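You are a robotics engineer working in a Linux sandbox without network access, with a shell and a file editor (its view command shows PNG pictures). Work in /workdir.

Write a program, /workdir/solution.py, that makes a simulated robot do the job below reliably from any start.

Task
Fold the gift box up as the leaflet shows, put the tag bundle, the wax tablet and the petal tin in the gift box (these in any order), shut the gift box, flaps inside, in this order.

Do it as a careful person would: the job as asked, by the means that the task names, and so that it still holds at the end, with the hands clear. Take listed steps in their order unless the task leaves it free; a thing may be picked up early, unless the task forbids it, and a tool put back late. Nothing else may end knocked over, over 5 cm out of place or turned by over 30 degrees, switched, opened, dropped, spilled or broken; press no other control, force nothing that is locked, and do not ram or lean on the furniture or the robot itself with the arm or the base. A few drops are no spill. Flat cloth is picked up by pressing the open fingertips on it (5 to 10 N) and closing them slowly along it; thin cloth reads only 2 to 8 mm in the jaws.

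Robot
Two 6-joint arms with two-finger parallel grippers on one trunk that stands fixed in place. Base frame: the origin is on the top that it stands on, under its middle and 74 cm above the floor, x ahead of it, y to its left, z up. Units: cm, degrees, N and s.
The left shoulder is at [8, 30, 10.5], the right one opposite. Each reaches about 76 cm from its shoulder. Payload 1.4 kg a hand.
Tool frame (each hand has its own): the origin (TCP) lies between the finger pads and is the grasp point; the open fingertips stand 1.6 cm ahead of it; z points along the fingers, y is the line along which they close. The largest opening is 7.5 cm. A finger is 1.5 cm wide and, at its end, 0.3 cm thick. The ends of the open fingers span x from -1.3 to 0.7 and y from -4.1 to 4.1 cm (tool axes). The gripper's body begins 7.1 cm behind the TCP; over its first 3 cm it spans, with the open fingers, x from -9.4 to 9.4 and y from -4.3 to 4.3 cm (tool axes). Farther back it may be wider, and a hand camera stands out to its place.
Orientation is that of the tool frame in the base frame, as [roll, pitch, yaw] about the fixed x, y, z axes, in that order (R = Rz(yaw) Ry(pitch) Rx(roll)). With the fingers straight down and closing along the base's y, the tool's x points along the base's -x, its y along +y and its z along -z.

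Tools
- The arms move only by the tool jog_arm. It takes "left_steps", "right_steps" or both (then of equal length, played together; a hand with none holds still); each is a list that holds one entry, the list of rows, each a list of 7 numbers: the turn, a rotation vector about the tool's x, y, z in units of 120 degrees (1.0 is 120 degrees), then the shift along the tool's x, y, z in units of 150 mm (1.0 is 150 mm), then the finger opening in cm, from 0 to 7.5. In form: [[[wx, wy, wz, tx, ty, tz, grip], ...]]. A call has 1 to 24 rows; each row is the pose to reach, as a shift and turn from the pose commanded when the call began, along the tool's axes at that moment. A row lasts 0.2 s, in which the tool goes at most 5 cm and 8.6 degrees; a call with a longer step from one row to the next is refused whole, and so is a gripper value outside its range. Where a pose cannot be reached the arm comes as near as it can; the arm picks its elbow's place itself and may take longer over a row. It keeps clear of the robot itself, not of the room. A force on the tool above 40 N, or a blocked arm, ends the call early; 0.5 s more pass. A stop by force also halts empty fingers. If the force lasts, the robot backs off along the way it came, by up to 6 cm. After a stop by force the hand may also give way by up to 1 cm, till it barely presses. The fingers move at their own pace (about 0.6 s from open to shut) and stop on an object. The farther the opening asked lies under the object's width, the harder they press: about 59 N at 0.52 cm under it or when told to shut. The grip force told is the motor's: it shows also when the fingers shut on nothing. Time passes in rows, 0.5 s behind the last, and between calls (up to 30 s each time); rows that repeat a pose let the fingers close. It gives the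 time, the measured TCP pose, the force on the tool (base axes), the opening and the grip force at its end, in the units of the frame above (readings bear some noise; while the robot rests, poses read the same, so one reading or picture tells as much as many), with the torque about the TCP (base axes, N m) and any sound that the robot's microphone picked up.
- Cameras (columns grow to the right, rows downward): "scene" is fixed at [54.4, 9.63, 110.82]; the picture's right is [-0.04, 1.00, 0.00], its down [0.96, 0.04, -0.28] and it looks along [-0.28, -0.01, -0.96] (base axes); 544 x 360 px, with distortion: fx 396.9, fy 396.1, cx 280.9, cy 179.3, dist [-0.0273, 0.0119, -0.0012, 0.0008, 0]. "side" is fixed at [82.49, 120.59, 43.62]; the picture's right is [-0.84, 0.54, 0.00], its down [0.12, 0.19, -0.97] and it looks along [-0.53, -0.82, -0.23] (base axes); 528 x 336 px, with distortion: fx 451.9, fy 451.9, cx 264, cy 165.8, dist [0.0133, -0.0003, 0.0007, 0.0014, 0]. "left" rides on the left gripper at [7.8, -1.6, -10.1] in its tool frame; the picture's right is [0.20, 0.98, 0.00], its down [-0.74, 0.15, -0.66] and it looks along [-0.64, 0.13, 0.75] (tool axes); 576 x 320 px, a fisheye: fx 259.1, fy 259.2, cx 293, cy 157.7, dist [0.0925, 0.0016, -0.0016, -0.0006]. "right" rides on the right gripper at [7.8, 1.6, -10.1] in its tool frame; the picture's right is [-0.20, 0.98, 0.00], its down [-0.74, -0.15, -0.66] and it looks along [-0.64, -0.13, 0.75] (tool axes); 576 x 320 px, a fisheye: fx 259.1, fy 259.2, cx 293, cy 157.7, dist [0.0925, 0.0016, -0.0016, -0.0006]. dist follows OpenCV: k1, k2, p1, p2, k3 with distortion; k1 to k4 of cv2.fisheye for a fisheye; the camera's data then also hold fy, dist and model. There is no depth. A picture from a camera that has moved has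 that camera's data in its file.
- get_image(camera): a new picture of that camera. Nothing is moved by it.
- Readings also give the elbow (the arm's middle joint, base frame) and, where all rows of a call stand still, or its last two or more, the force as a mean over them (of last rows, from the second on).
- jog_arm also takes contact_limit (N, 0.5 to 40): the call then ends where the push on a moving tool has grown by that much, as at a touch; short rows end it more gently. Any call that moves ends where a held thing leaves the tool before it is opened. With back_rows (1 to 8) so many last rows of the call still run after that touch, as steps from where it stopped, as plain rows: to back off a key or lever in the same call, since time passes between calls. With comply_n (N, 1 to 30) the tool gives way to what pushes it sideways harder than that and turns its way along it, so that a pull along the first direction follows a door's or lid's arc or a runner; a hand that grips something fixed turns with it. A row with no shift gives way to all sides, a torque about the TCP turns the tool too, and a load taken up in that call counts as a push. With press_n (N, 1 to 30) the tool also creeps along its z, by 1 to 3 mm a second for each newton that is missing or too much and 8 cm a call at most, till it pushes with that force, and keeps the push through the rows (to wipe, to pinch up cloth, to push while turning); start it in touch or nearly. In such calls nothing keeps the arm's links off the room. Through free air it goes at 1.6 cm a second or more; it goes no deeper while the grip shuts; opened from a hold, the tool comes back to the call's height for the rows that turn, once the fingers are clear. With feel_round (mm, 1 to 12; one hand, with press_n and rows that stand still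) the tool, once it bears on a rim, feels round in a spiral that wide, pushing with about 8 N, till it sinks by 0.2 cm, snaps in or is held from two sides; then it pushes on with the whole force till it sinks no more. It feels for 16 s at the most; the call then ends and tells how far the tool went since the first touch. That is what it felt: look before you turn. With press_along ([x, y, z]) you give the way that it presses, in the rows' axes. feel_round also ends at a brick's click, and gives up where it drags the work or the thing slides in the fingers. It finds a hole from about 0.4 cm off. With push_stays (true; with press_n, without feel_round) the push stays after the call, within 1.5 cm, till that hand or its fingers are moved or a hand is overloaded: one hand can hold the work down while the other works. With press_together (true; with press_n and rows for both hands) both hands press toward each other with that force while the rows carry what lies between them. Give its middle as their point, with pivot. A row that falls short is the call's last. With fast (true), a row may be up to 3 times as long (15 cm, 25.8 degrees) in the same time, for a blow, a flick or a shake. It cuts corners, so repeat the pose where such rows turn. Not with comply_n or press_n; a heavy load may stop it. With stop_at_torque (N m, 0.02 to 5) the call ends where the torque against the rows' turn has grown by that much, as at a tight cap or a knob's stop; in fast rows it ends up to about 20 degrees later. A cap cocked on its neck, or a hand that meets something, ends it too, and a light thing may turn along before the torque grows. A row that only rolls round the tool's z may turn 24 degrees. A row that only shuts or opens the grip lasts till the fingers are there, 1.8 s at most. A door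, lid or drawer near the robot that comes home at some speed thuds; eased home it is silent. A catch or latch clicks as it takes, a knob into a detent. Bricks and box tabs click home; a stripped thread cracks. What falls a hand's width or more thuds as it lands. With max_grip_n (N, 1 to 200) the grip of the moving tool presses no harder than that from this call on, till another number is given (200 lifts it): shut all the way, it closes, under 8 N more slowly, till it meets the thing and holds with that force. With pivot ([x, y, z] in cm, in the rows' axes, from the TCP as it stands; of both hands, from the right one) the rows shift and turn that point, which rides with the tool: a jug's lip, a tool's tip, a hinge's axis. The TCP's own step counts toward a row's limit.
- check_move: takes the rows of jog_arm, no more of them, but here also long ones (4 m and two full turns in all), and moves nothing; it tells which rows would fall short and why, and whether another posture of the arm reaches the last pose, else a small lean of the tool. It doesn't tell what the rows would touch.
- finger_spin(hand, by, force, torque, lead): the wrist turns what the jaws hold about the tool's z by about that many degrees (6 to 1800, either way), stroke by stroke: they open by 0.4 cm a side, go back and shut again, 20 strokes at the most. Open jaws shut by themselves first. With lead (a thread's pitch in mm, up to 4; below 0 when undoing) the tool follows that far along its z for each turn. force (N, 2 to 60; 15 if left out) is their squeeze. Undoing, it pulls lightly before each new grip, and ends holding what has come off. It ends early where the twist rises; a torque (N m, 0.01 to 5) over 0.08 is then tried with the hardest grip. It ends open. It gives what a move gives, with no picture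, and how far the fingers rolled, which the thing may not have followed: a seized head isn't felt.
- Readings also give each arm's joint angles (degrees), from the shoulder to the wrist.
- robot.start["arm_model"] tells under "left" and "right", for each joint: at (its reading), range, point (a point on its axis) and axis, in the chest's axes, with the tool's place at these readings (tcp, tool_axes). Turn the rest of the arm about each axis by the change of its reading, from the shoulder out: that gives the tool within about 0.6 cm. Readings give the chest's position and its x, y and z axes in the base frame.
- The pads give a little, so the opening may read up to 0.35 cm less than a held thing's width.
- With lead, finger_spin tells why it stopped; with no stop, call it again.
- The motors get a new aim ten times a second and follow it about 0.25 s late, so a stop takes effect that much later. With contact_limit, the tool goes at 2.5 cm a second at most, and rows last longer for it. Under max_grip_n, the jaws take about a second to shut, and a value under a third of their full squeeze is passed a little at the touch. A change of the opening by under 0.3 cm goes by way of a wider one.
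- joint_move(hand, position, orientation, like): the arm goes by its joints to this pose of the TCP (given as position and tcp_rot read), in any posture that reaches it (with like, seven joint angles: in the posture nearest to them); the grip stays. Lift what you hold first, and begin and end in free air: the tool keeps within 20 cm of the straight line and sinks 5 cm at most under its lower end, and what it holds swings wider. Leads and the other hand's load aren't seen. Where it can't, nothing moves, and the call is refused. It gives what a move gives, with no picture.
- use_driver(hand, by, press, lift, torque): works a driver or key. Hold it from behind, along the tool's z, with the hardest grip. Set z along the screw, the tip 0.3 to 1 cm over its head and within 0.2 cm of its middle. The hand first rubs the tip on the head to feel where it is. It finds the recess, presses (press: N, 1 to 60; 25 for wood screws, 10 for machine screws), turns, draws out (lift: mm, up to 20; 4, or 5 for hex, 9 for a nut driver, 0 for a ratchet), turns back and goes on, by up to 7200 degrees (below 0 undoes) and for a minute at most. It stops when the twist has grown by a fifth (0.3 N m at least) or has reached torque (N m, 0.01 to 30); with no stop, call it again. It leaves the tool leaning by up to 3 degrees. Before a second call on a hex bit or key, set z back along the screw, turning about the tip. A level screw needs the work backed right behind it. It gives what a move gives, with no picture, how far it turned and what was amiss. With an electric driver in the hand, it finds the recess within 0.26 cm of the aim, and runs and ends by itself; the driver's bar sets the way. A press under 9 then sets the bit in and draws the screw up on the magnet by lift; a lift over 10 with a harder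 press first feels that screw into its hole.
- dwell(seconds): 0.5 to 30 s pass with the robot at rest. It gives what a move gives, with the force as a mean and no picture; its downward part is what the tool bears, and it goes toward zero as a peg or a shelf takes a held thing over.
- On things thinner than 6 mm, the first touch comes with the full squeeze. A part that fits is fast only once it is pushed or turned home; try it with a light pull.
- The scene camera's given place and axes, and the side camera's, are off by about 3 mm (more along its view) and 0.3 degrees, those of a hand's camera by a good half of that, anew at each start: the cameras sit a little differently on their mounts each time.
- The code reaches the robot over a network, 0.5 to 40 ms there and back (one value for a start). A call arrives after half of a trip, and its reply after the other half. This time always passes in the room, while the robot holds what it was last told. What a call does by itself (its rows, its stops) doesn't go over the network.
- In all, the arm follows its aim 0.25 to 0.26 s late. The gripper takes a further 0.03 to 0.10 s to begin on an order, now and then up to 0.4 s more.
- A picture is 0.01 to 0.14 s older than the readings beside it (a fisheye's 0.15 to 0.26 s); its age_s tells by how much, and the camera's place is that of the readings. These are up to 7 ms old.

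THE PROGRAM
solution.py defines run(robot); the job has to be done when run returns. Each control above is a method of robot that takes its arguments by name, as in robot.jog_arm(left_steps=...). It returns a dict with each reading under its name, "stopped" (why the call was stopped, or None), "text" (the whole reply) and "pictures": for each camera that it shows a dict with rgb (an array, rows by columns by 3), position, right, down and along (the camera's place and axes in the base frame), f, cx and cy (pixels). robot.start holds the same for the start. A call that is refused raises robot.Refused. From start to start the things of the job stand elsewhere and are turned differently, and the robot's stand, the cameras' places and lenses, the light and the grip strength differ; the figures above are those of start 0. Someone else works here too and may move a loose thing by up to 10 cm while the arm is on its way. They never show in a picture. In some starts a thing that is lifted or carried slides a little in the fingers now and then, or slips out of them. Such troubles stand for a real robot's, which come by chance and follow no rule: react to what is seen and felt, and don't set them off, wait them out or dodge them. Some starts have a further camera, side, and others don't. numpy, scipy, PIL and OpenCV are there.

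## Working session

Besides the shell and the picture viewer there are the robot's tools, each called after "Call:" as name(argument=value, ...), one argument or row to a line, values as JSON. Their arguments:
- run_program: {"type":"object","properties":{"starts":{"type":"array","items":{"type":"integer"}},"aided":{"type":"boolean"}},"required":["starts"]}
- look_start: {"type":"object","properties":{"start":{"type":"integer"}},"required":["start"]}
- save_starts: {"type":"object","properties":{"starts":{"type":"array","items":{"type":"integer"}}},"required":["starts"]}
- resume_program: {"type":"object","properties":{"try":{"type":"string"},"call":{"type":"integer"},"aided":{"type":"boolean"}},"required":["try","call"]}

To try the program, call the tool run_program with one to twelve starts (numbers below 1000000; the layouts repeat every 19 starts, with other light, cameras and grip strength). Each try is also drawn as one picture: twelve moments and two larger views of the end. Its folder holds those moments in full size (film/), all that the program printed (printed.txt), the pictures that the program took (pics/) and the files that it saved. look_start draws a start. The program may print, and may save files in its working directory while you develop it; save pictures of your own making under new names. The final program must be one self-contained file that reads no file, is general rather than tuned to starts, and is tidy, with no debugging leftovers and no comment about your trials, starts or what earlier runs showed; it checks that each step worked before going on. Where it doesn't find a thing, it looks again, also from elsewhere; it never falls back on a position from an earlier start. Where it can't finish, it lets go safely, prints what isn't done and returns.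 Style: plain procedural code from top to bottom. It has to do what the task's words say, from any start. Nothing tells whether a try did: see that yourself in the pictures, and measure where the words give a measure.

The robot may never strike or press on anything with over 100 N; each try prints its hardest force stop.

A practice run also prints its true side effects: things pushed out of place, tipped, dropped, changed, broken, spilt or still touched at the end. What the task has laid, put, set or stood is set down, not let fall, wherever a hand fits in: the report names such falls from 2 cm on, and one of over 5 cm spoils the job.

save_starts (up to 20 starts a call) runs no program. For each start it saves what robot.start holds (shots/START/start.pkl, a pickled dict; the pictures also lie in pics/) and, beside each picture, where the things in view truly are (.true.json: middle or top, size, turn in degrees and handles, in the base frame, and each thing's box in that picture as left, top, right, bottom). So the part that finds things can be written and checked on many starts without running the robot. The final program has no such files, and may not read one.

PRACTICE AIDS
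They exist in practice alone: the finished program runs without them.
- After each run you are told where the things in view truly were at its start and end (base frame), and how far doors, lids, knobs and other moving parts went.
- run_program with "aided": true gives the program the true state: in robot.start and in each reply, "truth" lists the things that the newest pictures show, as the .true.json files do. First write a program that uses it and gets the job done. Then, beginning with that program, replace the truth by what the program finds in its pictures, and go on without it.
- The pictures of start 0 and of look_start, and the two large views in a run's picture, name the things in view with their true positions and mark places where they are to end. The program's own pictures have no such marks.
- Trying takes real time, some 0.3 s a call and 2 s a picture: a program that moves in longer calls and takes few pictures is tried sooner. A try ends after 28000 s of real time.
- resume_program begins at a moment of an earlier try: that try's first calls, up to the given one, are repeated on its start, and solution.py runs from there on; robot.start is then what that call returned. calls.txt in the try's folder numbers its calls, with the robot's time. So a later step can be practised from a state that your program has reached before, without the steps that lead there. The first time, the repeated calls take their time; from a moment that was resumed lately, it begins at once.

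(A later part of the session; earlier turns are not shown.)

View /workdir/v/b.png

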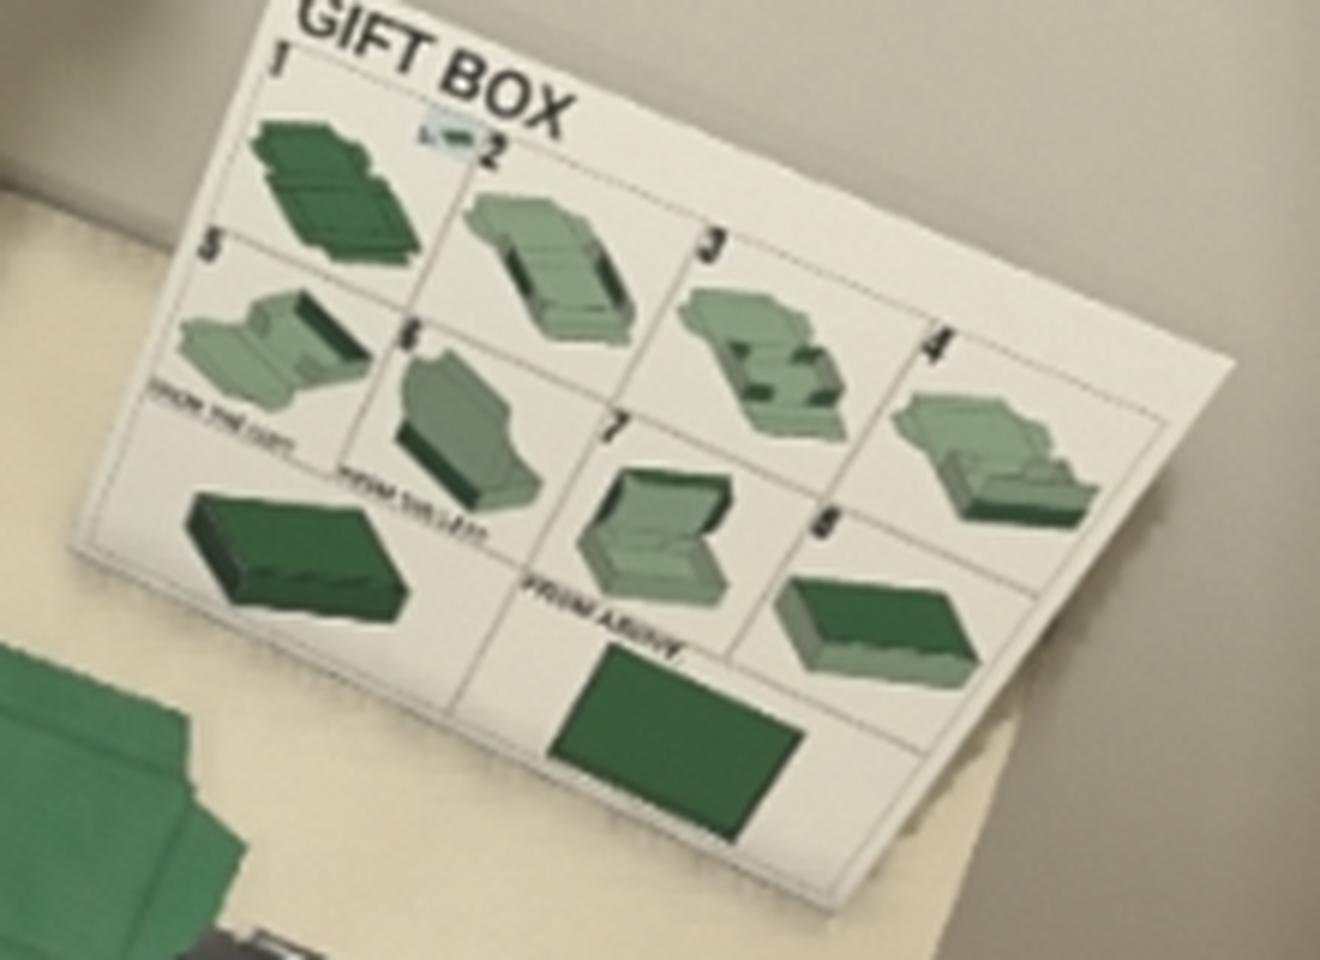

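View /workdir/v/m1.png

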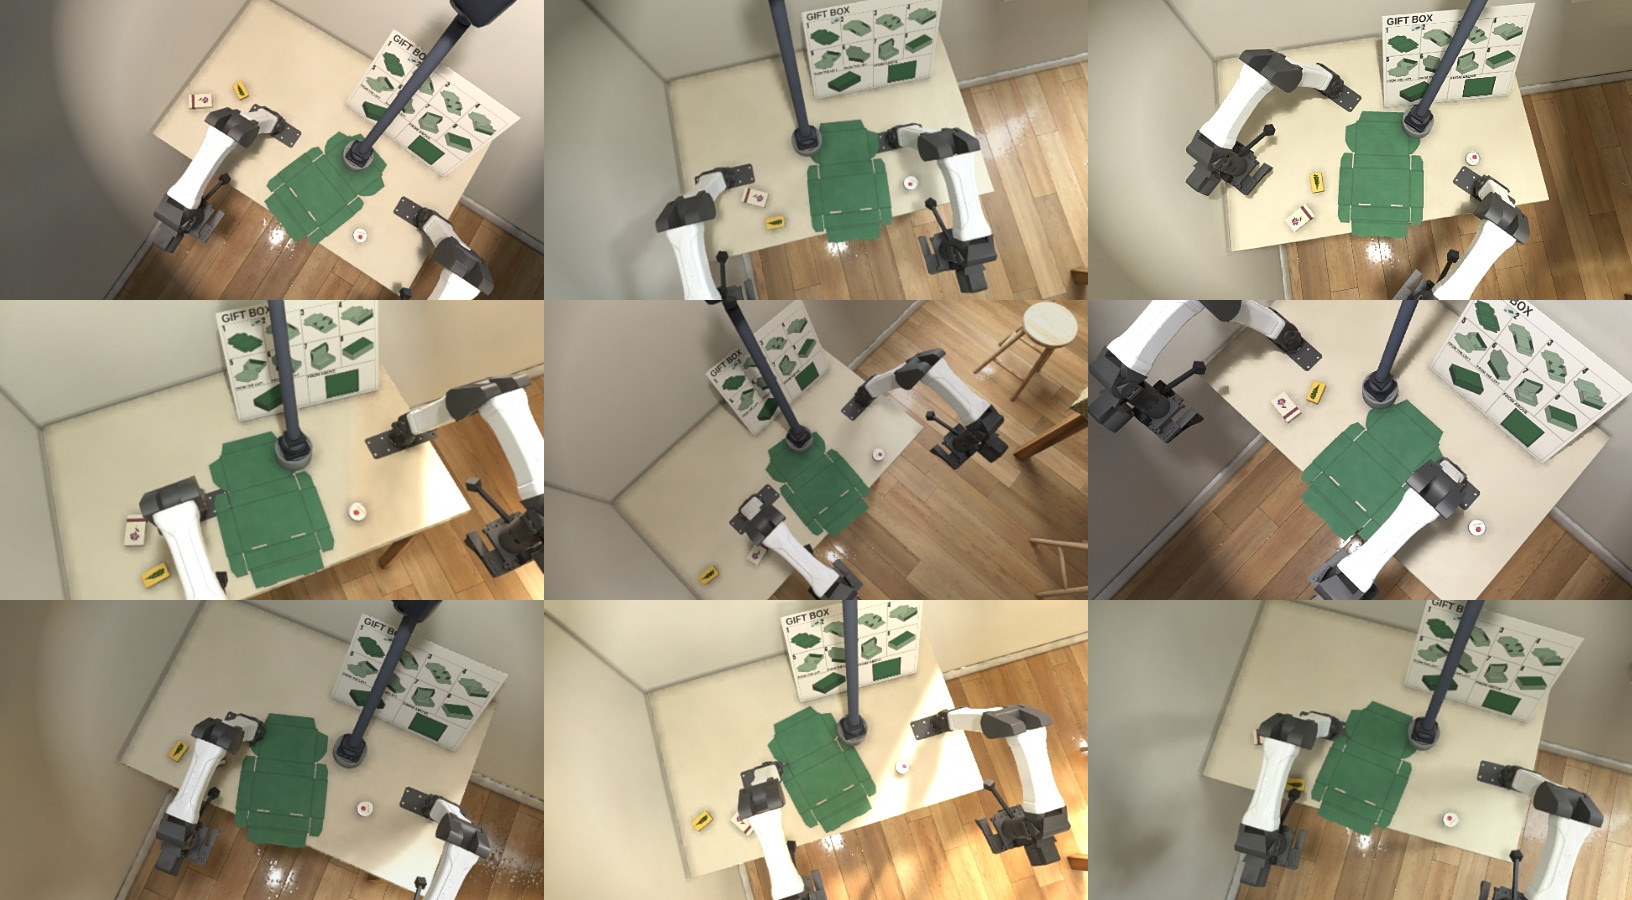

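View /workdir/v/s.png

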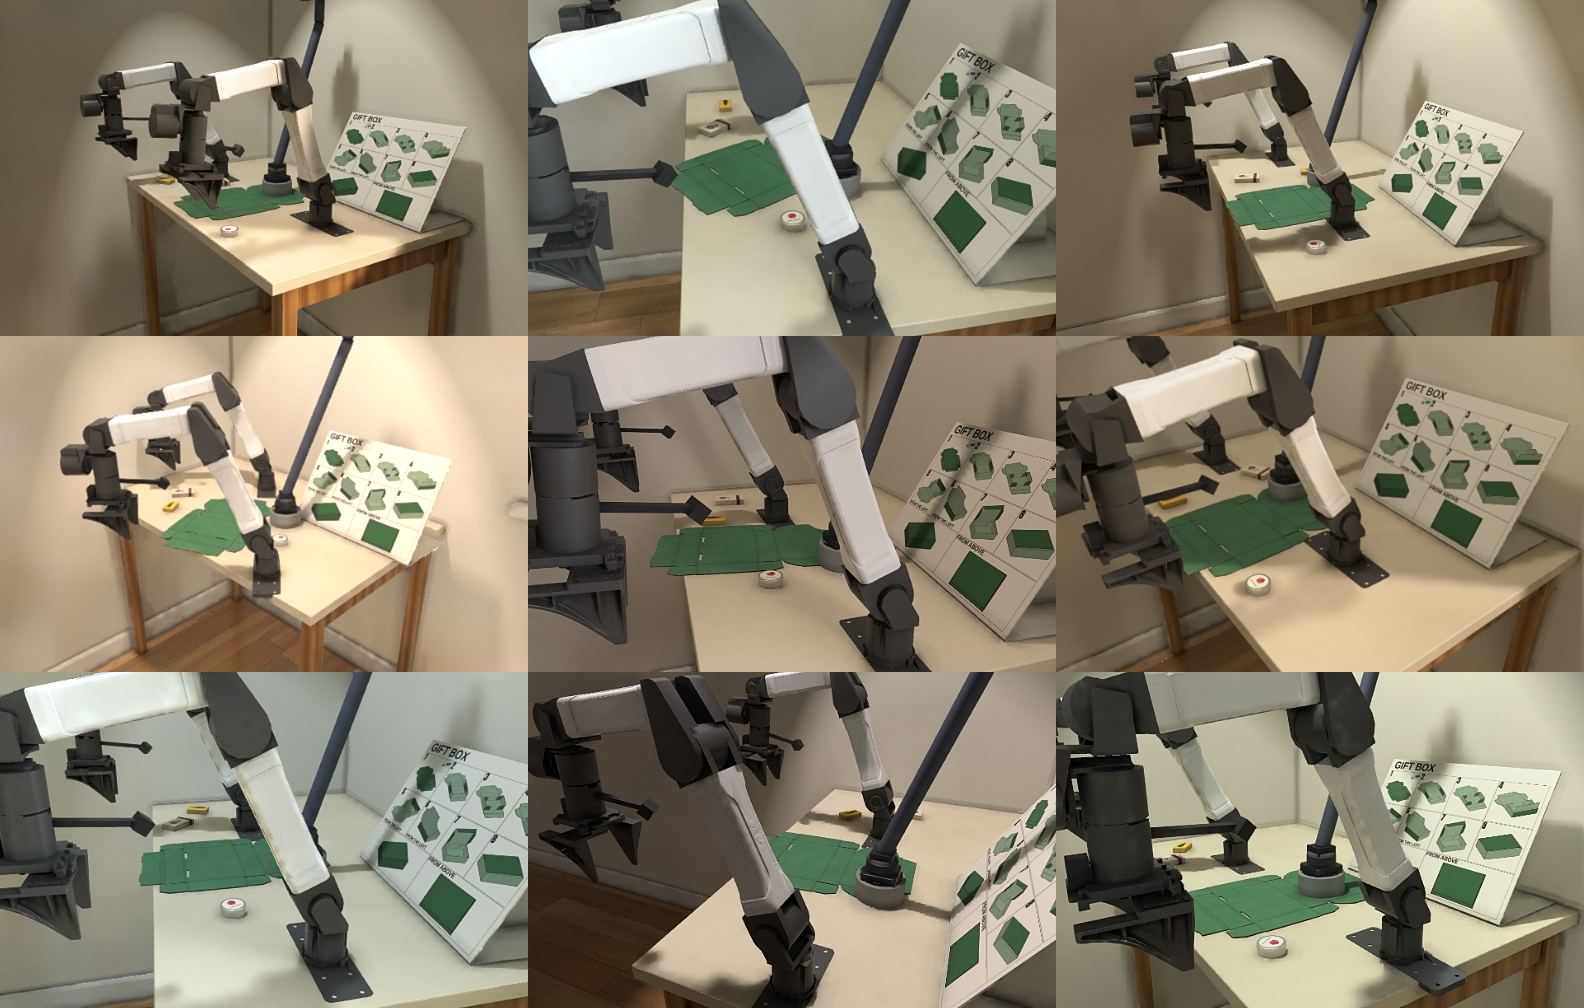

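```bash
cd /workdir; which gcc g++ cc clang; python3 -c "
import cv2,scipy,numpy; print(cv2.__version__,scipy.__version__,numpy.__version__)
try:
    import matplotlib; print('mpl')
except Exception as e: print(e)
"
cat > solution.py <<'EOF'
import numpy as np, time
from scipy.spatial.transform import Rotation as Rot
def run(robot):
    s=robot.start
    print([k for k in s]); print([m for m in dir(robot) if not m.startswith('_')])
    t=time.time()
    r=robot.jog_arm(left_steps=[[[0,0,0,0,0,-0.1,7.5],[0,0,0,0,0,-0.2,7.5]]])
    print(time.time()-t,[k for k in r], list(r['pictures'])); print(r['text']); print(len(r.get('truth',[])))
    r=robot.check_move(left_steps=[[[0,0,0,0,0,-0.1,7.5],[0,0,0,-4,0,-0.2,7.5]]])
    print({k:v for k,v in r.items() if k!='truth'})
    r=robot.check_move(left_steps=[[[0,0,0,0,0,0,7.5]]])
    print({k:v for k,v in r.items() if k!='truth'})
    r=robot.check_move(left_steps=[[[0,0,0,2.6*k/10,-2*k/10,0,7.5] for k in range(1,11)]])
    print({k:v for k,v in r.items() if k!='truth'})
    t=time.time()
    r=robot.joint_move(hand='left',position=[20,10,12],orientation=[180,0,120])
    print(time.time()-t,r['text'])
    r=robot.joint_move(hand='right',position=[20,-10,12],orientation=[180,0,-120])
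    print(r['text'])
    for c in ('scene','side','left','right'):
        t=time.time()
        r=robot.get_image(camera=c)
        print(time.time()-t,[k for k in r], r['text'], [x['name'] for x in r['truth']] if isinstance(r['truth'],list) else r['truth'])
    r=robot.jog_arm(left_steps=[[[0,0,0,0,0,0,0]]],right_steps=[[[0,0,0,0,0,0,0]]])
    print(r['text'])
    r=robot.joint_move(hand='left',position=[30,4,12],orientation=[180,60,90])
    print(r['text'])
    r=robot.joint_move(hand='right',position=[30,-4,10],orientation=[180,0,-180])
    print(r['text'])
    for c in ('scene','side','left','right'):
        r=robot.get_image(camera=c)
EOF
```

```text
4.12.0 1.16.1 2.3.5
No module named 'matplotlib'which: no gcc in (/usr/local/sbin:/usr/local/bin:/usr/sbin:/usr/bin:/sbin:/bin)
which: no g++ in (/usr/local/sbin:/usr/local/bin:/usr/sbin:/usr/bin:/sbin:/bin)
which: no cc in (/usr/local/sbin:/usr/local/bin:/usr/sbin:/usr/bin:/sbin:/bin)
which: no clang in (/usr/local/sbin:/usr/local/bin:/usr/sbin:/usr/bin:/sbin:/bin)
```

Call:
run_program(
  starts=[0],
  aided=true,
)

```text
start 0: the program crashed; ended at 2 s after 6 calls; force stops 0; side effects: none; picture: runs/002_start0/film.png
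truly, at the start (base frame, cm): gift box middle [18.3, 0.5, 0.2], turned 89.0 degrees; tag bundle middle [12.6, -19.4, 0.8], turned -97.0 degrees; gift box inside top [18.2, 0.5, 0.3], turned 89.0 degrees; wax tablet middle [27.2, -32.1, 0.8], turned 33.0 degrees; petal tin middle [31.2, 24.4, 0.9], turned -63.0 degrees; gift box right front ear middle [27.2, 11.7, 0.2], turned to -0.0 degrees (shut 90.0, open 0.0); gift box left front ear middle [26.8, -10.9, 0.2], turned to -0.0 degrees (shut 90.0, open 0.0); gift box right side middle [18.5, 11.8, 0.2], turned to 0.0 degrees (shut 90.0, open 0.0); gift box left side middle [18.1, -10.8, 0.2], turned to 0.0 degrees (shut 90.0, open 0.0); gift box inner wall middle [31.7, 0.3, 0.2], turned to 0.0 degrees (shut 90.0, open 0.0); gift box wall top middle [29.2, 0.3, 0.2], turned to -0.0 degrees (shut 90.0, open 0.0); gift box front wall middle [26.8, 0.4, 0.2], turned to -0.0 degrees (shut 90.0, open 0.0); gift box right back ear middle [10.2, 12.0, 0.2], turned to 0.0 degrees (shut 90.0, open 0.0); gift box left back ear middle [9.8, -10.6, 0.2], turned to 0.0 degrees (shut 90.0, open 0.0); gift box back wall middle [9.9, 0.7, 0.2], turned to -0.0 degrees (shut 90.0, open 0.0); gift box right lid wing middle [1.9, 11.1, 0.2], turned to 0.0 degrees (shut 90.0, open 0.0)
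truly, at the end (base frame, cm): gift box middle [18.3, 0.5, 0.2], turned 89.0 degrees; tag bundle middle [12.6, -19.4, 0.8], turned -97.0 degrees; gift box inside top [18.2, 0.5, 0.3], turned 89.0 degrees; wax tablet middle [27.2, -32.1, 0.8], turned 33.0 degrees; petal tin middle [31.2, 24.4, 0.9], turned -63.0 degrees; gift box right side middle [18.5, 11.8, 0.2], turned to 0.0 degrees (shut 90.0, open 0.0); gift box right back ear middle [10.2, 12.0, 0.2], turned to 0.0 degrees (shut 90.0, open 0.0); gift box right front ear middle [27.2, 11.7, 0.2], turned to -0.0 degrees (shut 90.0, open 0.0); gift box back wall middle [9.9, 0.7, 0.2], turned to -0.0 degrees (shut 90.0, open 0.0); gift box front wall middle [26.8, 0.4, 0.2], turned to -0.0 degrees (shut 90.0, open 0.0); gift box wall top middle [29.2, 0.3, 0.2], turned to -0.0 degrees (shut 90.0, open 0.0); gift box inner wall middle [31.7, 0.3, 0.2], turned to 0.0 degrees (shut 90.0, open 0.0); gift box right lid wing middle [1.9, 11.1, 0.2], turned to 0.0 degrees (shut 90.0, open 0.0); gift box lid middle [2.0, 0.8, 0.2], turned to -0.0 degrees (shut 90.0, open 0.0); gift box left side middle [18.1, -10.8, 0.2], turned to 0.0 degrees (shut 90.0, open 0.0); gift box left back ear middle [9.8, -10.6, 0.2], turned to 0.0 degrees (shut 90.0, open 0.0)
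truly, parts that move: gift box right front ear turns from 90 (shut) to 0 (open) degrees: -0 at the start, -0 to -0 on the way, -0 at the end; gift box left front ear turns from 90 (shut) to 0 (open) degrees: -0 at the start, -0 to -0 on the way, -0 at the end; gift box right side turns from 90 (shut) to 0 (open) degrees: 0 at the start, 0 to 0 on the way, 0 at the end; gift box left side turns from 90 (shut) to 0 (open) degrees: 0 at the start, 0 to 0 on the way, 0 at the end; gift box inner wall turns from 90 (shut) to 0 (open) degrees: 0 at the start, 0 to 0 on the way, 0 at the end; gift box wall top turns from 90 (shut) to 0 (open) degrees: -0 at the start, -0 to -0 on the way, -0 at the end; gift box front wall turns from 90 (shut) to 0 (open) degrees: -0 at the start, -0 to -0 on the way, -0 at the end; gift box right back ear turns from 90 (shut) to 0 (open) degrees: 0 at the start, 0 to 0 on the way, 0 at the end
 joints allow a turn about the tool's z of: [120.0, -120.0]
chest position: [0.02, -0.02, 10.49]
chest axes: [[1.0, 0.0, 0.0], [0.0, 1.0, 0.0], [0.0, 0.0, 1.0]]
16
{'stopped': None, 'text': 'left hand would fall short: row 1, 2 (row 1: joint 4 at its end (1 is at the shoulder); short by 1.5 cm and 0.0 degrees; no clear posture reaches the last pose from here)', 'left hand would fall short': 'row 1, 2 (row 1: joint 4 at its end (1 is at the shoulder); short by 1.5 cm and 0.0 degrees; no clear posture reaches the last pose from here)', 'pictures': {}}
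{'stopped': None, 'text': 'every row is in reach', 'every row is in reach': '', 'pictures': {}}
{'stopped': None, 'text': "left hand would fall short: row 9, 10 (row 9: the arm would meet the robot's body; short by 1.2 cm and 0.0 degrees; no clear posture reaches the last pose from here; it does with the tool turned by [-30.0, 0.0, 0.0] degrees about the base axes)", 'left hand would fall short': "row 9, 10 (row 9: the arm would meet the robot's body; short by 1.2 cm and 0.0 degrees; no clear posture reaches the last pose from here; it does with the tool turned by [-30.0, 0.0, 0.0] degrees about the base axes)", 'pictures': {}}
0.6128487586975098 time: 2.3
left_position: [19.85, 10.35, 11.83]
left_tcp_rot: [-179.2, -2.2, 120.8]
left_wrist_force: [2.1, -4.2, 1.0]
left_wrist_torque: [0.08, 0.04, 0.01]
left_width: 7.53
left_finger_force: 0.1
left_joint angles: [55.1, 4.8, 0.0, 101.6, 75.9, 89.4, -4.1]
left_elbow: [8.65, 26.68, 37.0]
right_position: [39.87, -29.39, 12.44]
right_tcp_rot: [179.4, -0.4, 179.9]
right_wrist_force: [-0.2, 0.0, 0.0]
right_wrist_torque: [-0.01, 0.01, 0.0]
right_width: 7.52
right_finger_force: 0.0
right_joint angles: [0.6, 25.4, 0.0, 73.7, 81.4, 89.4, 0.7]
right_elbow: [19.2, -29.92, 34.39]
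chest position: [0.02, -0.02, 10.49]
chest axes: [[1.0, 0.0, 0.0], [0.0, 1.0, 0.0], [0.0, 0.0, 1.0]]
Traceback (most recent call last):
  File "solution.py", line 18, in run
    r=robot.joint_move(hand='right',position=[20,-10,12],orientation=[180,0,-120])
Refused: it found no way there; nothing moved
```

```bash
cd /workdir; ls runs/002_start0 runs/002_start0/*/; head -40 runs/002_start0/printed.txt; cat runs/002_start0/calls.txt | cut -c1-200
```

```text
runs/002_start0:
calls.txt
film
film.png
pics
printed.txt
solution.py

runs/002_start0/film/:
00_0s.png
01_0s.png
02_0s.png
03_0s.png
04_0s.png
05_0s.png
06_2s.png
07_2s.png
08_2s.png
09_2s.png
10_2s.png
11_2s.png

runs/002_start0/pics/:
000_left.json
000_left.png
000_right.json
000_right.png
000_scene.json
000_scene.png
000_side.json
000_side.png
['stopped', 'text', 'time', 'left_position', 'left_tcp_rot', 'left_wrist_force', 'left_wrist_torque', 'left_width', 'left_finger_force', 'left_joint angles', 'left_elbow', 'right_position', 'right_tcp_rot', 'right_wrist_force', 'right_wrist_torque', 'right_width', 'right_finger_force', 'right_joint angles', 'right_elbow', 'chest position', 'chest axes', 'truth', 'pictures', 'arm_model']
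['Refused', 'start']
0.4687612056732178 ['stopped', 'text', 'time', 'left_position', 'left_tcp_rot', 'left_wrist_force', 'left_wrist_torque', 'left_width', 'left_finger_force', 'left_joint angles', 'left_elbow', 'right_position', 'right_tcp_rot', 'right_wrist_force', 'right_wrist_torque', 'right_width', 'right_finger_force', 'right_joint angles', 'right_elbow', "left joints allow a turn about the tool's z of", 'chest position', 'chest axes', 'truth', 'pictures'] []
time: 0.9
left_position: [40.09, 29.38, 15.19]
left_tcp_rot: [-179.4, 1.3, -179.8]
left_wrist_force: [-4.6, 0.6, -3.6]
left_wrist_torque: [-0.02, -0.09, 0.0]
left_width: 7.53
left_finger_force: 0.1
left_joint angles: [0.6, 25.0, 0.0, 67.6, 86.1, 89.4, 0.8]
left_elbow: [19.07, 30.03, 34.4]
right_position: [39.87, -29.39, 12.44]
right_tcp_rot: [179.4, -0.4, 179.9]
right_wrist_force: [0.0, 0.5, -0.2]
right_wrist_torque: [0.0, -0.02, -0.04]
right_width: 7.52
right_finger_force: 0.1
right_joint angles: [0.6, 25.4, 0.0, 73.7, 81.4, 89.4, 0.7]
right_elbow: [19.2, -29.92, 34.39]
left joints allow a turn about the tool's z of: [120.0, -120.0]
chest position: [0.02, -0.02, 10.49]
chest axes: [[1.0, 0.0, 0.0], [0.0, 1.0, 0.0], [0.0, 0.0, 1.0]]
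16
{'stopped': None, 'text': 'left hand would fall short: row 1, 2 (row 1: joint 4 at its end (1 is at the shoulder); short by 1.5 cm and 0.0 degrees; no clear posture reaches the last pose from here)', 'left hand would fall short': 'row 1, 2 (row 1: joint 4 at its end (1 is at the shoulder); short by 1.5 cm and 0.0 degrees; no clear posture reaches the last pose from here)', 'pictures': {}}
{'stopped': None, 'text': 'every row is in reach', 'every row is in reach': '', 'pictures': {}}
{'stopped': None, 'text': "left hand would fall short: row 9, 10 (row 9: the arm would meet the robot's body; short by 1.2 cm and 0.0 degrees; no clear posture reaches the last pose from here; it does with the tool turned by [-30.0, 0.0, 0.0] degrees about the base axes)", 'left hand would fall short': "row 9, 10 (row 9: the arm would meet the robot's body; short by 1.2 cm and 0.0 degrees; no clear posture reaches the last pose from here; it does with the tool turned by [-30.0, 0.0, 0.0] degrees about the base axes)", 'pictures': {}}
0.6128487586975098 time: 2.3
left_position: [19.85, 10.35, 11.83]
left_tcp_rot: [-179.2, -2.2, 120.8]
left_wrist_force: [2.1, -4.2, 1.0]
left_wrist_torque: [0.08, 0.04, 0.01]
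left_width: 7.53
left_finger_force: 0.1
left_joint angles: [55.1, 4.8, 0.0, 101.6, 75.9, 89.4, -4.1]
left_elbow: [8.65, 26.68, 37.0]
right_position: [39.87, -29.39, 12.44]
right_tcp_rot: [179.4, -0.4, 179.9]
right_wrist_force: [-0.2, 0.0, 0.0]
right_wrist_torque: [-0.01, 0.01, 0.0]
1 0.9 s jog_arm
2 0.9 s check_move
3 1.0 s check_move
4 1.0 s check_move
5 2.3 s joint_move
```

View /workdir/runs/002_start0/film.png

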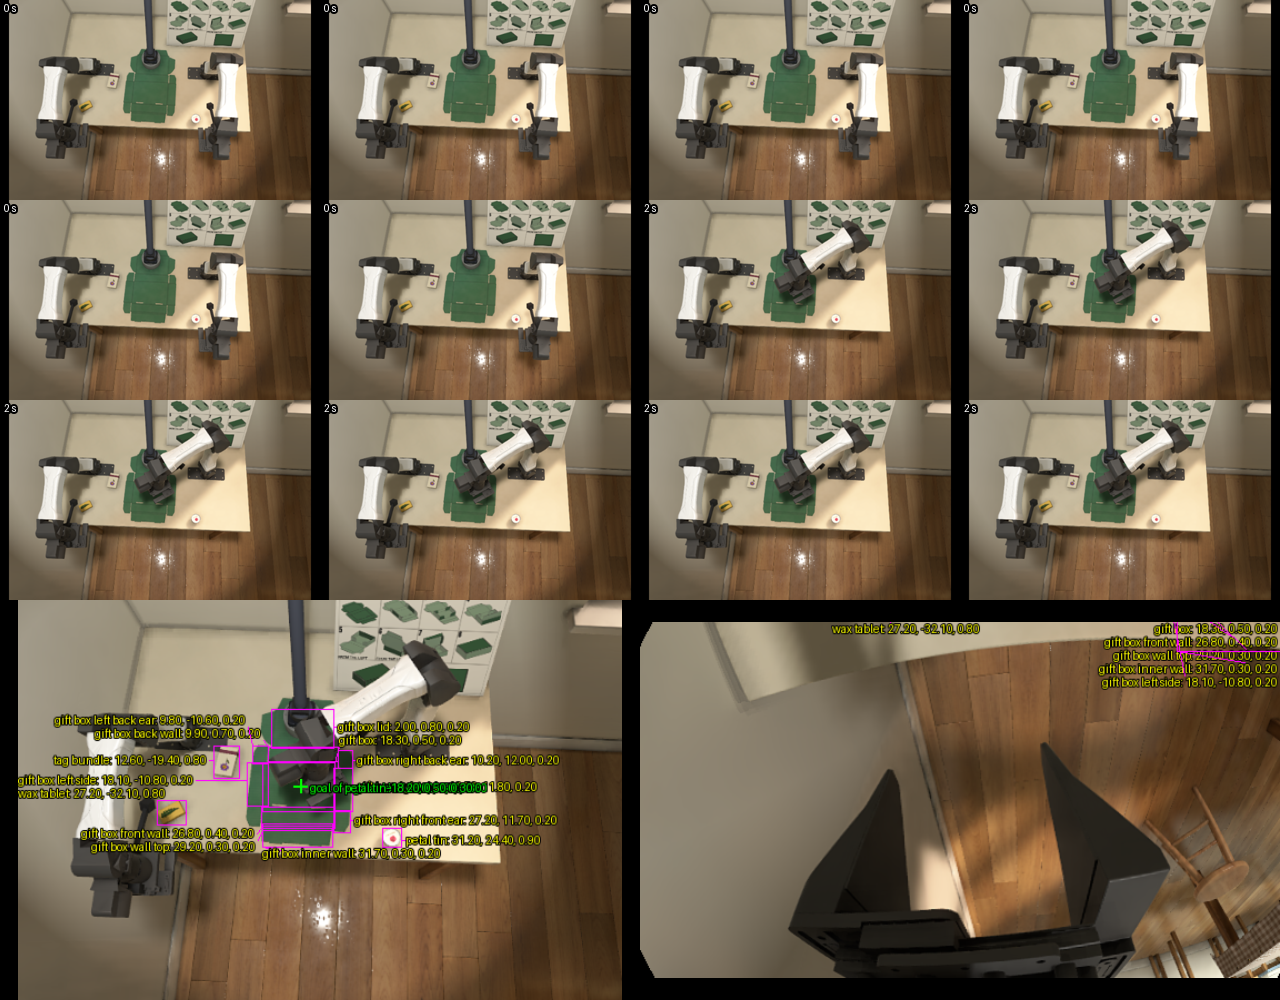

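```bash
cd /workdir; mkdir -p dev; cat > dev/lib0.py <<'EOF'
import pickle
import numpy as np
import cv2
from scipy.spatial.transform import Rotation as Rot

HANDS = ("left", "right")
S = {}
np.set_printoptions(precision=2, suppress=True, linewidth=170)
JOINTS = [0, 1, 3, 4, 5, 6]

def unit(v):
    v = np.asarray(v, float)
    return v / np.linalg.norm(v)

def pose(R, p):
    T = np.eye(4)
    T[:3, :3] = R
    T[:3, 3] = p
    return T

def turn(axis, deg):
    return cv2.Rodrigues(unit(axis) * np.radians(deg))[0]

def about(point, axis, deg):
    R = turn(axis, deg)
    return pose(R, np.asarray(point, float) - R @ np.asarray(point, float))

def apply(T, pts):
    return np.asarray(pts, float) @ T[:3, :3].T + T[:3, 3]

def rotvec(R):
    return Rot.from_matrix(R).as_rotvec()

def blend(A, B, t):
    return pose(A[:3, :3] @ cv2.Rodrigues(rotvec(A[:3, :3].T @ B[:3, :3]) * t)[0], A[:3, 3] * (1 - t) + B[:3, 3] * t)

def chain(hand, q):
    m = S["model"][hand]
    T = pose(np.eye(3), S["chest"])
    points, axes = [], []
    for k, j in enumerate(JOINTS):
        points.append(apply(T, m["point"][j]))
        axes.append(T[:3, :3] @ unit(m["axis"][j]))
        T = T @ about(m["point"][j], m["axis"][j], q[k] - m["at"][j])
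    R = Rot.from_matrix(np.array(m["tool_axes"]).T).as_matrix()
    return T @ pose(R, m["tcp"]), np.array(points), np.array(axes)

def ik(hand, T, q=None):
    if q is None:
        m = S["model"][hand]
        d = T[:3, 3] - 18 * T[:3, 2] - 4.4 * T[:3, 0] - m["point"][0]
        q = [np.degrees(np.arctan2(d[1], d[0])) * m["axis"][0][2], 10, 110, 40, 90, 0]
    q = np.array(q, float)
    for _ in range(60):
        F, points, axes = chain(hand, q)
        err = np.r_[T[:3, 3] - F[:3, 3], 20 * rotvec(T[:3, :3] @ F[:3, :3].T)]
        if np.linalg.norm(err) < 0.02:
            break
        J = np.r_[np.cross(axes, F[:3, 3] - points).T, 20 * axes.T]
        dq = np.degrees(J.T @ np.linalg.solve(J @ J.T + 0.5 * np.eye(6), err))
        q += dq * min(1, 25 / np.abs(dq).max())
    lim = np.array(S["model"][hand]["range"])[JOINTS]
    margin = min((q - lim[:, 0]).min(), (lim[:, 1] - q).min())
    return q, margin if np.linalg.norm(err) < 0.1 else -99.0

def read(hand):
    r = S["last"]
    return pose(Rot.from_euler("xyz", r[hand + "_tcp_rot"], degrees=True).as_matrix(), r[hand + "_position"])

def joints(hand):
    return np.array(S["last"][hand + "_joint angles"])[JOINTS]

def note(r):
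    S["last"] = {**S.get("last", {}), **r}
    S["n"] += 1
    S["log"].append({"n": S["n"], "r": {k: v for k, v in r.items() if k != "text"}, "cmd": {h: S["cmd"][h].copy() for h in S["cmd"]}, "grip": dict(S["grip"])})
    return r

def setup(robot):
    S.update(robot=robot, n=0, log=[], last=dict(robot.start), model=robot.start["arm_model"], chest=np.array(robot.start["chest position"]))
    S["cmd"] = {h: read(h) for h in HANDS}
    S["grip"] = {h: 7.5 for h in HANDS}

def swing(hand, T):
    r = S["robot"].joint_move(hand=hand, position=T[:3, 3].tolist(), orientation=Rot.from_matrix(T[:3, :3]).as_euler("xyz", degrees=True).tolist())
    S["cmd"][hand] = T.copy()
    return note(r)

def move(paths, grips=None, step=2.0, spin=8.0, hold=0, **options):
    grips = grips or {}
    paths = {h: (p if isinstance(p, list) else [p]) for h, p in paths.items()}
    count = max([len(p) for p in paths.values()] + [1])
    for h in grips:
        paths.setdefault(h, [S["cmd"][h]] * count)
    S["grip"].update(grips)
    rows = {h: [] for h in paths}
    at = {h: S["cmd"][h] for h in paths}
    for k in range(count):
        n = 1
        for h, p in paths.items():
            n = max(n, np.linalg.norm(p[k][:3, 3] - at[h][:3, 3]) / step, np.degrees(np.linalg.norm(rotvec(at[h][:3, :3].T @ p[k][:3, :3]))) / spin)
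        n = int(np.ceil(n - 1e-6))
        for h, p in paths.items():
            rows[h] += [blend(at[h], p[k], (i + 1) / n) for i in range(n)]
            at[h] = p[k]
    for h in rows:
        rows[h] += [at[h]] * hold
    total = len(rows[h])
    for first in range(0, total, 24):
        steps = {}
        for h in rows:
            back = np.linalg.inv(S["cmd"][h])
            part = [back @ T for T in rows[h][first:first + 24]]
            steps[h + "_steps"] = [[[*(np.degrees(rotvec(D[:3, :3])) / 120).tolist(), *(D[:3, 3] / 15).tolist(), float(S["grip"][h])] for D in part]]
        r = S["robot"].jog_arm(**steps, **options)
        for h in rows:
            S["cmd"][h] = rows[h][first:first + 24][-1]
        note(r)
        extra = [l for l in r["text"].split("\n") if not l.startswith(("time", "left_", "right_", "chest", "left joints", "right joints"))]
        if extra:
            print("   [%d]" % S["n"], extra)
        if r["stopped"]:
            for h in rows:
                S["cmd"][h] = read(h)
            return False
    return True

def look(camera):
    return note(S["robot"].get_image(camera=camera))["pictures"][camera]

SHORT = {"right front ear": "RFE", "left front ear": "LFE", "right back ear": "RBE", "left back ear": "LBE", "right side": "RS", "left side": "LS", "inner wall": "IW", "wall top": "WT", "front wall": "FW", "back wall": "BW", "lid": "LID", "lid flap": "FLAP", "right lid wing": "RW", "left lid wing": "LW"}

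def truth_box():
    for e in reversed([{"r": S["robot"].start}] + S["log"]):
        t = {x["name"]: x for x in e["r"].get("truth", [])}
        if "gift box" in t:
            b = t["gift box"]
            return pose(turn([0, 0, 1], b["yaw"] - 90), [*b["centre"][:2], 0])

def tell(label, *hands):
    t = {x["name"]: x for x in S["last"].get("truth", [])}
    out = "[%d] %s:" % (S["n"], label)
    if "gift box" in t:
        b = t["gift box"]
        out += " box%s y%g t%g" % (b["centre"], b["yaw"], b["tilt"])
    out += " " + " ".join("%s=%g" % (s, t["gift box " + n]["now"]) for n, s in SHORT.items() if "gift box " + n in t and abs(t["gift box " + n]["now"]) > 0.9)
    for h in hands:
        out += " | %s d%s r%s F%s w%.2f" % (h[0], read(h)[:3, 3] - S["cmd"][h][:3, 3], np.degrees(rotvec(read(h)[:3, :3] @ S["cmd"][h][:3, :3].T)).round(1), S["last"][h + "_wrist_force"], S["last"][h + "_width"])
    print(out)

def dump():
    pickle.dump({"log": S["log"], "start": S["robot"].start}, open("log.pkl", "wb"))

def aim(z, x, at, point=(0, 0, 0)):
    """Tool pose with its z along z, its x as near x as can be, and its own point `point` at `at`."""
    z = unit(z)
    x = unit(np.asarray(x, float) - z * (z @ x))
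    R = np.column_stack([x, np.cross(z, x), z])
    return pose(R, np.asarray(at, float) - R @ np.asarray(point, float))

def run(robot):
    setup(robot)
    try:
        main(robot)
    finally:
        dump()
EOF
cat > dev/e1.py <<'EOF'
def main(robot):
    swing('left', aim([0,0,-1],[-1,0,0],[30,8,8]))
    for x in ([-1,0,0],[-1,1,0],[0,1,0],[1,1,0]):
        T=aim([0,0,-1],x,[30,8,8])
        print(ik('left',T))
        try: swing('left',T)
        except robot.Refused as e: print(e)
        if x==[-1,0,0]:
            T=aim([0,0.6,-0.8],[0,-1,0],[30,-12,5])
            print(ik('right',T))
            swing('right',T)
        look('right'); look('side')
        tell('a','left','right')
        print(chain('left',joints('left'))[0]-read('left'))
        if x==[0,1,0]:
            move({}, {'left':0,'right':0}, hold=2)
            look('right'); look('side')
EOF
cat dev/lib0.py dev/e1.py > solution.py
```

```text
(no output)
```

Call:
run_program(
  starts=[6],
  aided=true,
)

```text
start 6: the program ran to its end; ended at 8 s after 17 calls; force stops 0; side effects: none; picture: runs/003_start6/film.png
truly, at the start (base frame, cm): gift box middle [18.5, -9.0, 0.2], turned 89.0 degrees; tag bundle middle [24.5, -36.4, 0.8], turned -45.0 degrees; gift box inside top [18.3, -9.0, 0.3], turned 89.0 degrees; wax tablet middle [17.9, -48.0, 0.8], turned -111.0 degrees; petal tin middle [17.5, 13.9, 0.9], turned -156.0 degrees; gift box left front ear middle [26.8, -20.5, 0.2], turned to -0.0 degrees (shut 90.0, open 0.0); gift box inner wall middle [31.8, -9.3, 0.2], turned to -0.0 degrees (shut 90.0, open 0.0); gift box wall top middle [29.4, -9.3, 0.2], turned to -0.0 degrees (shut 90.0, open 0.0); gift box left side middle [18.2, -20.3, 0.2],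 turned to 0.0 degrees (shut 90.0, open 0.0); gift box front wall middle [26.9, -9.2, 0.2], turned to -0.0 degrees (shut 90.0, open 0.0); gift box right front ear middle [27.3, 2.1, 0.2], turned to -0.0 degrees (shut 90.0, open 0.0); gift box left back ear middle [9.8, -20.1, 0.2], turned to 0.0 degrees (shut 90.0, open 0.0); gift box right side middle [18.7, 2.3, 0.2], turned to 0.0 degrees (shut 90.0, open 0.0); gift box back wall middle [10.0, -8.8, 0.2], turned to -0.0 degrees (shut 90.0, open 0.0); gift box left lid wing middle [1.6, -18.9, 0.2], turned to 0.0 degrees (shut 90.0, open 0.0); gift box right back ear middle [10.4, 2.5, 0.2], turned to 0.0 degrees (shut 90.0, open 0.0)
truly, at the end (base frame, cm): gift box middle [18.5, -9.0, 0.2], turned 89.0 degrees; tag bundle middle [24.5, -36.4, 0.8], turned -45.0 degrees; gift box inside top [18.3, -9.0, 0.3], turned 89.0 degrees; wax tablet middle [17.9, -48.0, 0.8], turned -111.0 degrees; petal tin middle [17.5, 13.9, 0.9], turned -156.0 degrees; gift box wall top middle [29.4, -9.3, 0.2], turned to -0.0 degrees (shut 90.0, open 0.0); gift box inner wall middle [31.8, -9.3, 0.2], turned to -0.0 degrees (shut 90.0, open 0.0); gift box front wall middle [26.9, -9.2, 0.2], turned to -0.0 degrees (shut 90.0, open 0.0); gift box left front ear middle [26.8, -20.5, 0.2], turned to -0.0 degrees (shut 90.0, open 0.0); gift box right front ear middle [27.3, 2.1, 0.2], turned to -0.0 degrees (shut 90.0, open 0.0); gift box right side middle [18.7, 2.3, 0.2], turned to 0.0 degrees (shut 90.0, open 0.0); gift box left side middle [18.2, -20.3, 0.2], turned to 0.0 degrees (shut 90.0, open 0.0); gift box back wall middle [10.0, -8.8, 0.2], turned to -0.0 degrees (shut 90.0, open 0.0); gift box right back ear middle [10.4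, 2.5, 0.2], turned to 0.0 degrees (shut 90.0, open 0.0); gift box left back ear middle [9.8, -20.1, 0.2], turned to 0.0 degrees (shut 90.0, open 0.0); gift box lid middle [2.1, -8.6, 0.2], turned to -0.0 degrees (shut 90.0, open 0.0)
truly, parts that move: gift box left front ear turns from 90 (shut) to 0 (open) degrees: -0 at the start, -0 to -0 on the way, -0 at the end; gift box inner wall turns from 90 (shut) to 0 (open) degrees: -0 at the start, -0 to -0 on the way, -0 at the end; gift box wall top turns from 90 (shut) to 0 (open) degrees: -0 at the start, -0 to -0 on the way, -0 at the end; gift box left side turns from 90 (shut) to 0 (open) degrees: 0 at the start, 0 to 0 on the way, 0 at the end; gift box front wall turns from 90 (shut) to 0 (open) degrees: -0 at the start, -0 to -0 on the way, -0 at the end; gift box right front ear turns from 90 (shut) to 0 (open) degrees: -0 at the start, -0 to -0 on the way, -0 at the end; gift box left back ear turns from 90 (shut) to 0 (open) degrees: 0 at the start, 0 to 0 on the way, 0 at the end; gift box right side turns from 90 (shut) to 0 (open) degrees: 0 at the start, 0 to 0 on the way, 0 at the end
(array([37.75, 19.74, 91.64, 68.62, 90.  , 37.76]), np.float64(19.38087057783747))
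(array([ 25.69,  -2.71, 127.16,  37.53,  57.27, -58.97]), np.float64(47.84368733327092))
[5] a: box[18.5, -9.0, 0.2] y89 t0  | l d[-0.12 -0.14 -0.3 ] r[ 0.4  1.3 -0.7] F[5.4, -4.2, 0.8] w7.51 | r d[-0.83 -1.07 -0.49] r[-3.8  4.7 -4. ] F[4.9, 0.3, 1.1] w7.49
[[-0.   -0.    0.    0.03]
 [-0.    0.   -0.   -0.03]
 [-0.   -0.   -0.    0.05]
 [ 0.    0.    0.    0.  ]]
(array([42.79, 21.97, 88.56, 69.45, 89.99, -2.22]), np.float64(18.551092639759375))
[8] a: box[18.5, -9.0, 0.2] y89 t0  | l d[-0.57 -0.03  0.11] r[-0.2  0.2  5.6] F[-4.6, 5.0, -1.8] w7.51 | r d[ 0.11 -0.29 -0.24] r[-1.3  0.8 -0.8] F[5.7, 2.0, 1.8] w7.49
[[-0.   -0.   -0.    0.01]
 [-0.    0.    0.    0.  ]
 [ 0.    0.   -0.    0.06]
 [ 0.    0.    0.    0.  ]]
(array([ 47.7 ,  19.19,  92.38,  68.42,  89.98, -42.28]), np.float64(19.578108032739905))
[11] a: box[18.5, -9.0, 0.2] y89 t0  | l d[-0.37  0.08 -0.49] r[1.  1.2 5.6] F[4.5, -4.7, 1.1] w7.51 | r d[ 0.1  -0.29 -0.24] r[-1.3  0.8 -0.7] F[5.6, 1.6, 1.5] w7.49
[[ 0.    0.   -0.    0.02]
 [ 0.   -0.    0.    0.01]
 [ 0.   -0.    0.   -0.02]
 [ 0.    0.    0.    0.  ]]
(array([ 50.22,  12.68, 100.78,  66.53,  89.99, -84.77]), np.float64(21.465985975837086))
[17] a: box[18.5, -9.0, 0.2] y89 t0  | l d[-0.3   0.5  -0.18] r[1.  1.  5.9] F[5.0, -3.7, 1.4] w0.01 | r d[ 0.13 -0.22 -0.18] r[-1.   0.4 -0.7] F[4.7, 0.7, 1.7] w0.02
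[[ 0.   -0.   -0.    0.01]
 [-0.   -0.   -0.   -0.05]
 [-0.   -0.    0.    0.02]
 [ 0.    0.    0.    0.  ]]
```

```bash
cd /workdir; cat > dev/mont.py <<'EOF'
import sys,glob,os
from PIL import Image, ImageDraw
# usage: mont.py run_prefix pattern cols scale [first last]
run=sorted(glob.glob('/workdir/runs/%s*'%sys.argv[1]))[-1]
pats=sys.argv[2].split(','); cols=int(sys.argv[3]); sc=float(sys.argv[4])
fs=sorted(set(f for p in pats for f in glob.glob(run+'/pics/*%s*.png'%p)))
if len(sys.argv)>5: fs=[f for f in fs if int(sys.argv[5])<=int(os.path.basename(f)[:3])<=int(sys.argv[6])]
ims=[Image.open(f).convert('RGB') for f in fs]
w=int(max(i.width for i in ims)*sc);h=int(max(i.height for i in ims)*sc)
W=Image.new('RGB',(w*cols,h*((len(ims)+cols-1)//cols)))
for k,(f,i) in enumerate(zip(fs,ims)):
    i=i.resize((int(i.width*sc),int(i.height*sc)),Image.LANCZOS); ImageDraw.Draw(i).text((3,3),os.path.basename(f)[:-4],fill=(255,255,0))
    W.paste(i,(w*(k%cols),h*(k//cols)))
W.save('/workdir/v/a.png'); print(len(fs),W.size)
EOF
ls runs/003_start6 runs/003_start6/pics | grep -v json | tr '\n' ' '; python3 dev/mont.py 003 right,side 3 1 1 99
```

```text
runs/003_start6: calls.txt film film.png log.pkl pics printed.txt solution.py  runs/003_start6/pics: 000_left.png 000_right.png 000_scene.png 000_side.png 004_right.png 005_side.png 007_right.png 008_side.png 011_right.png 012_side.png 014_right.png 015_side.png 017_right.png 018_side.png 10 (1728, 1344)
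```

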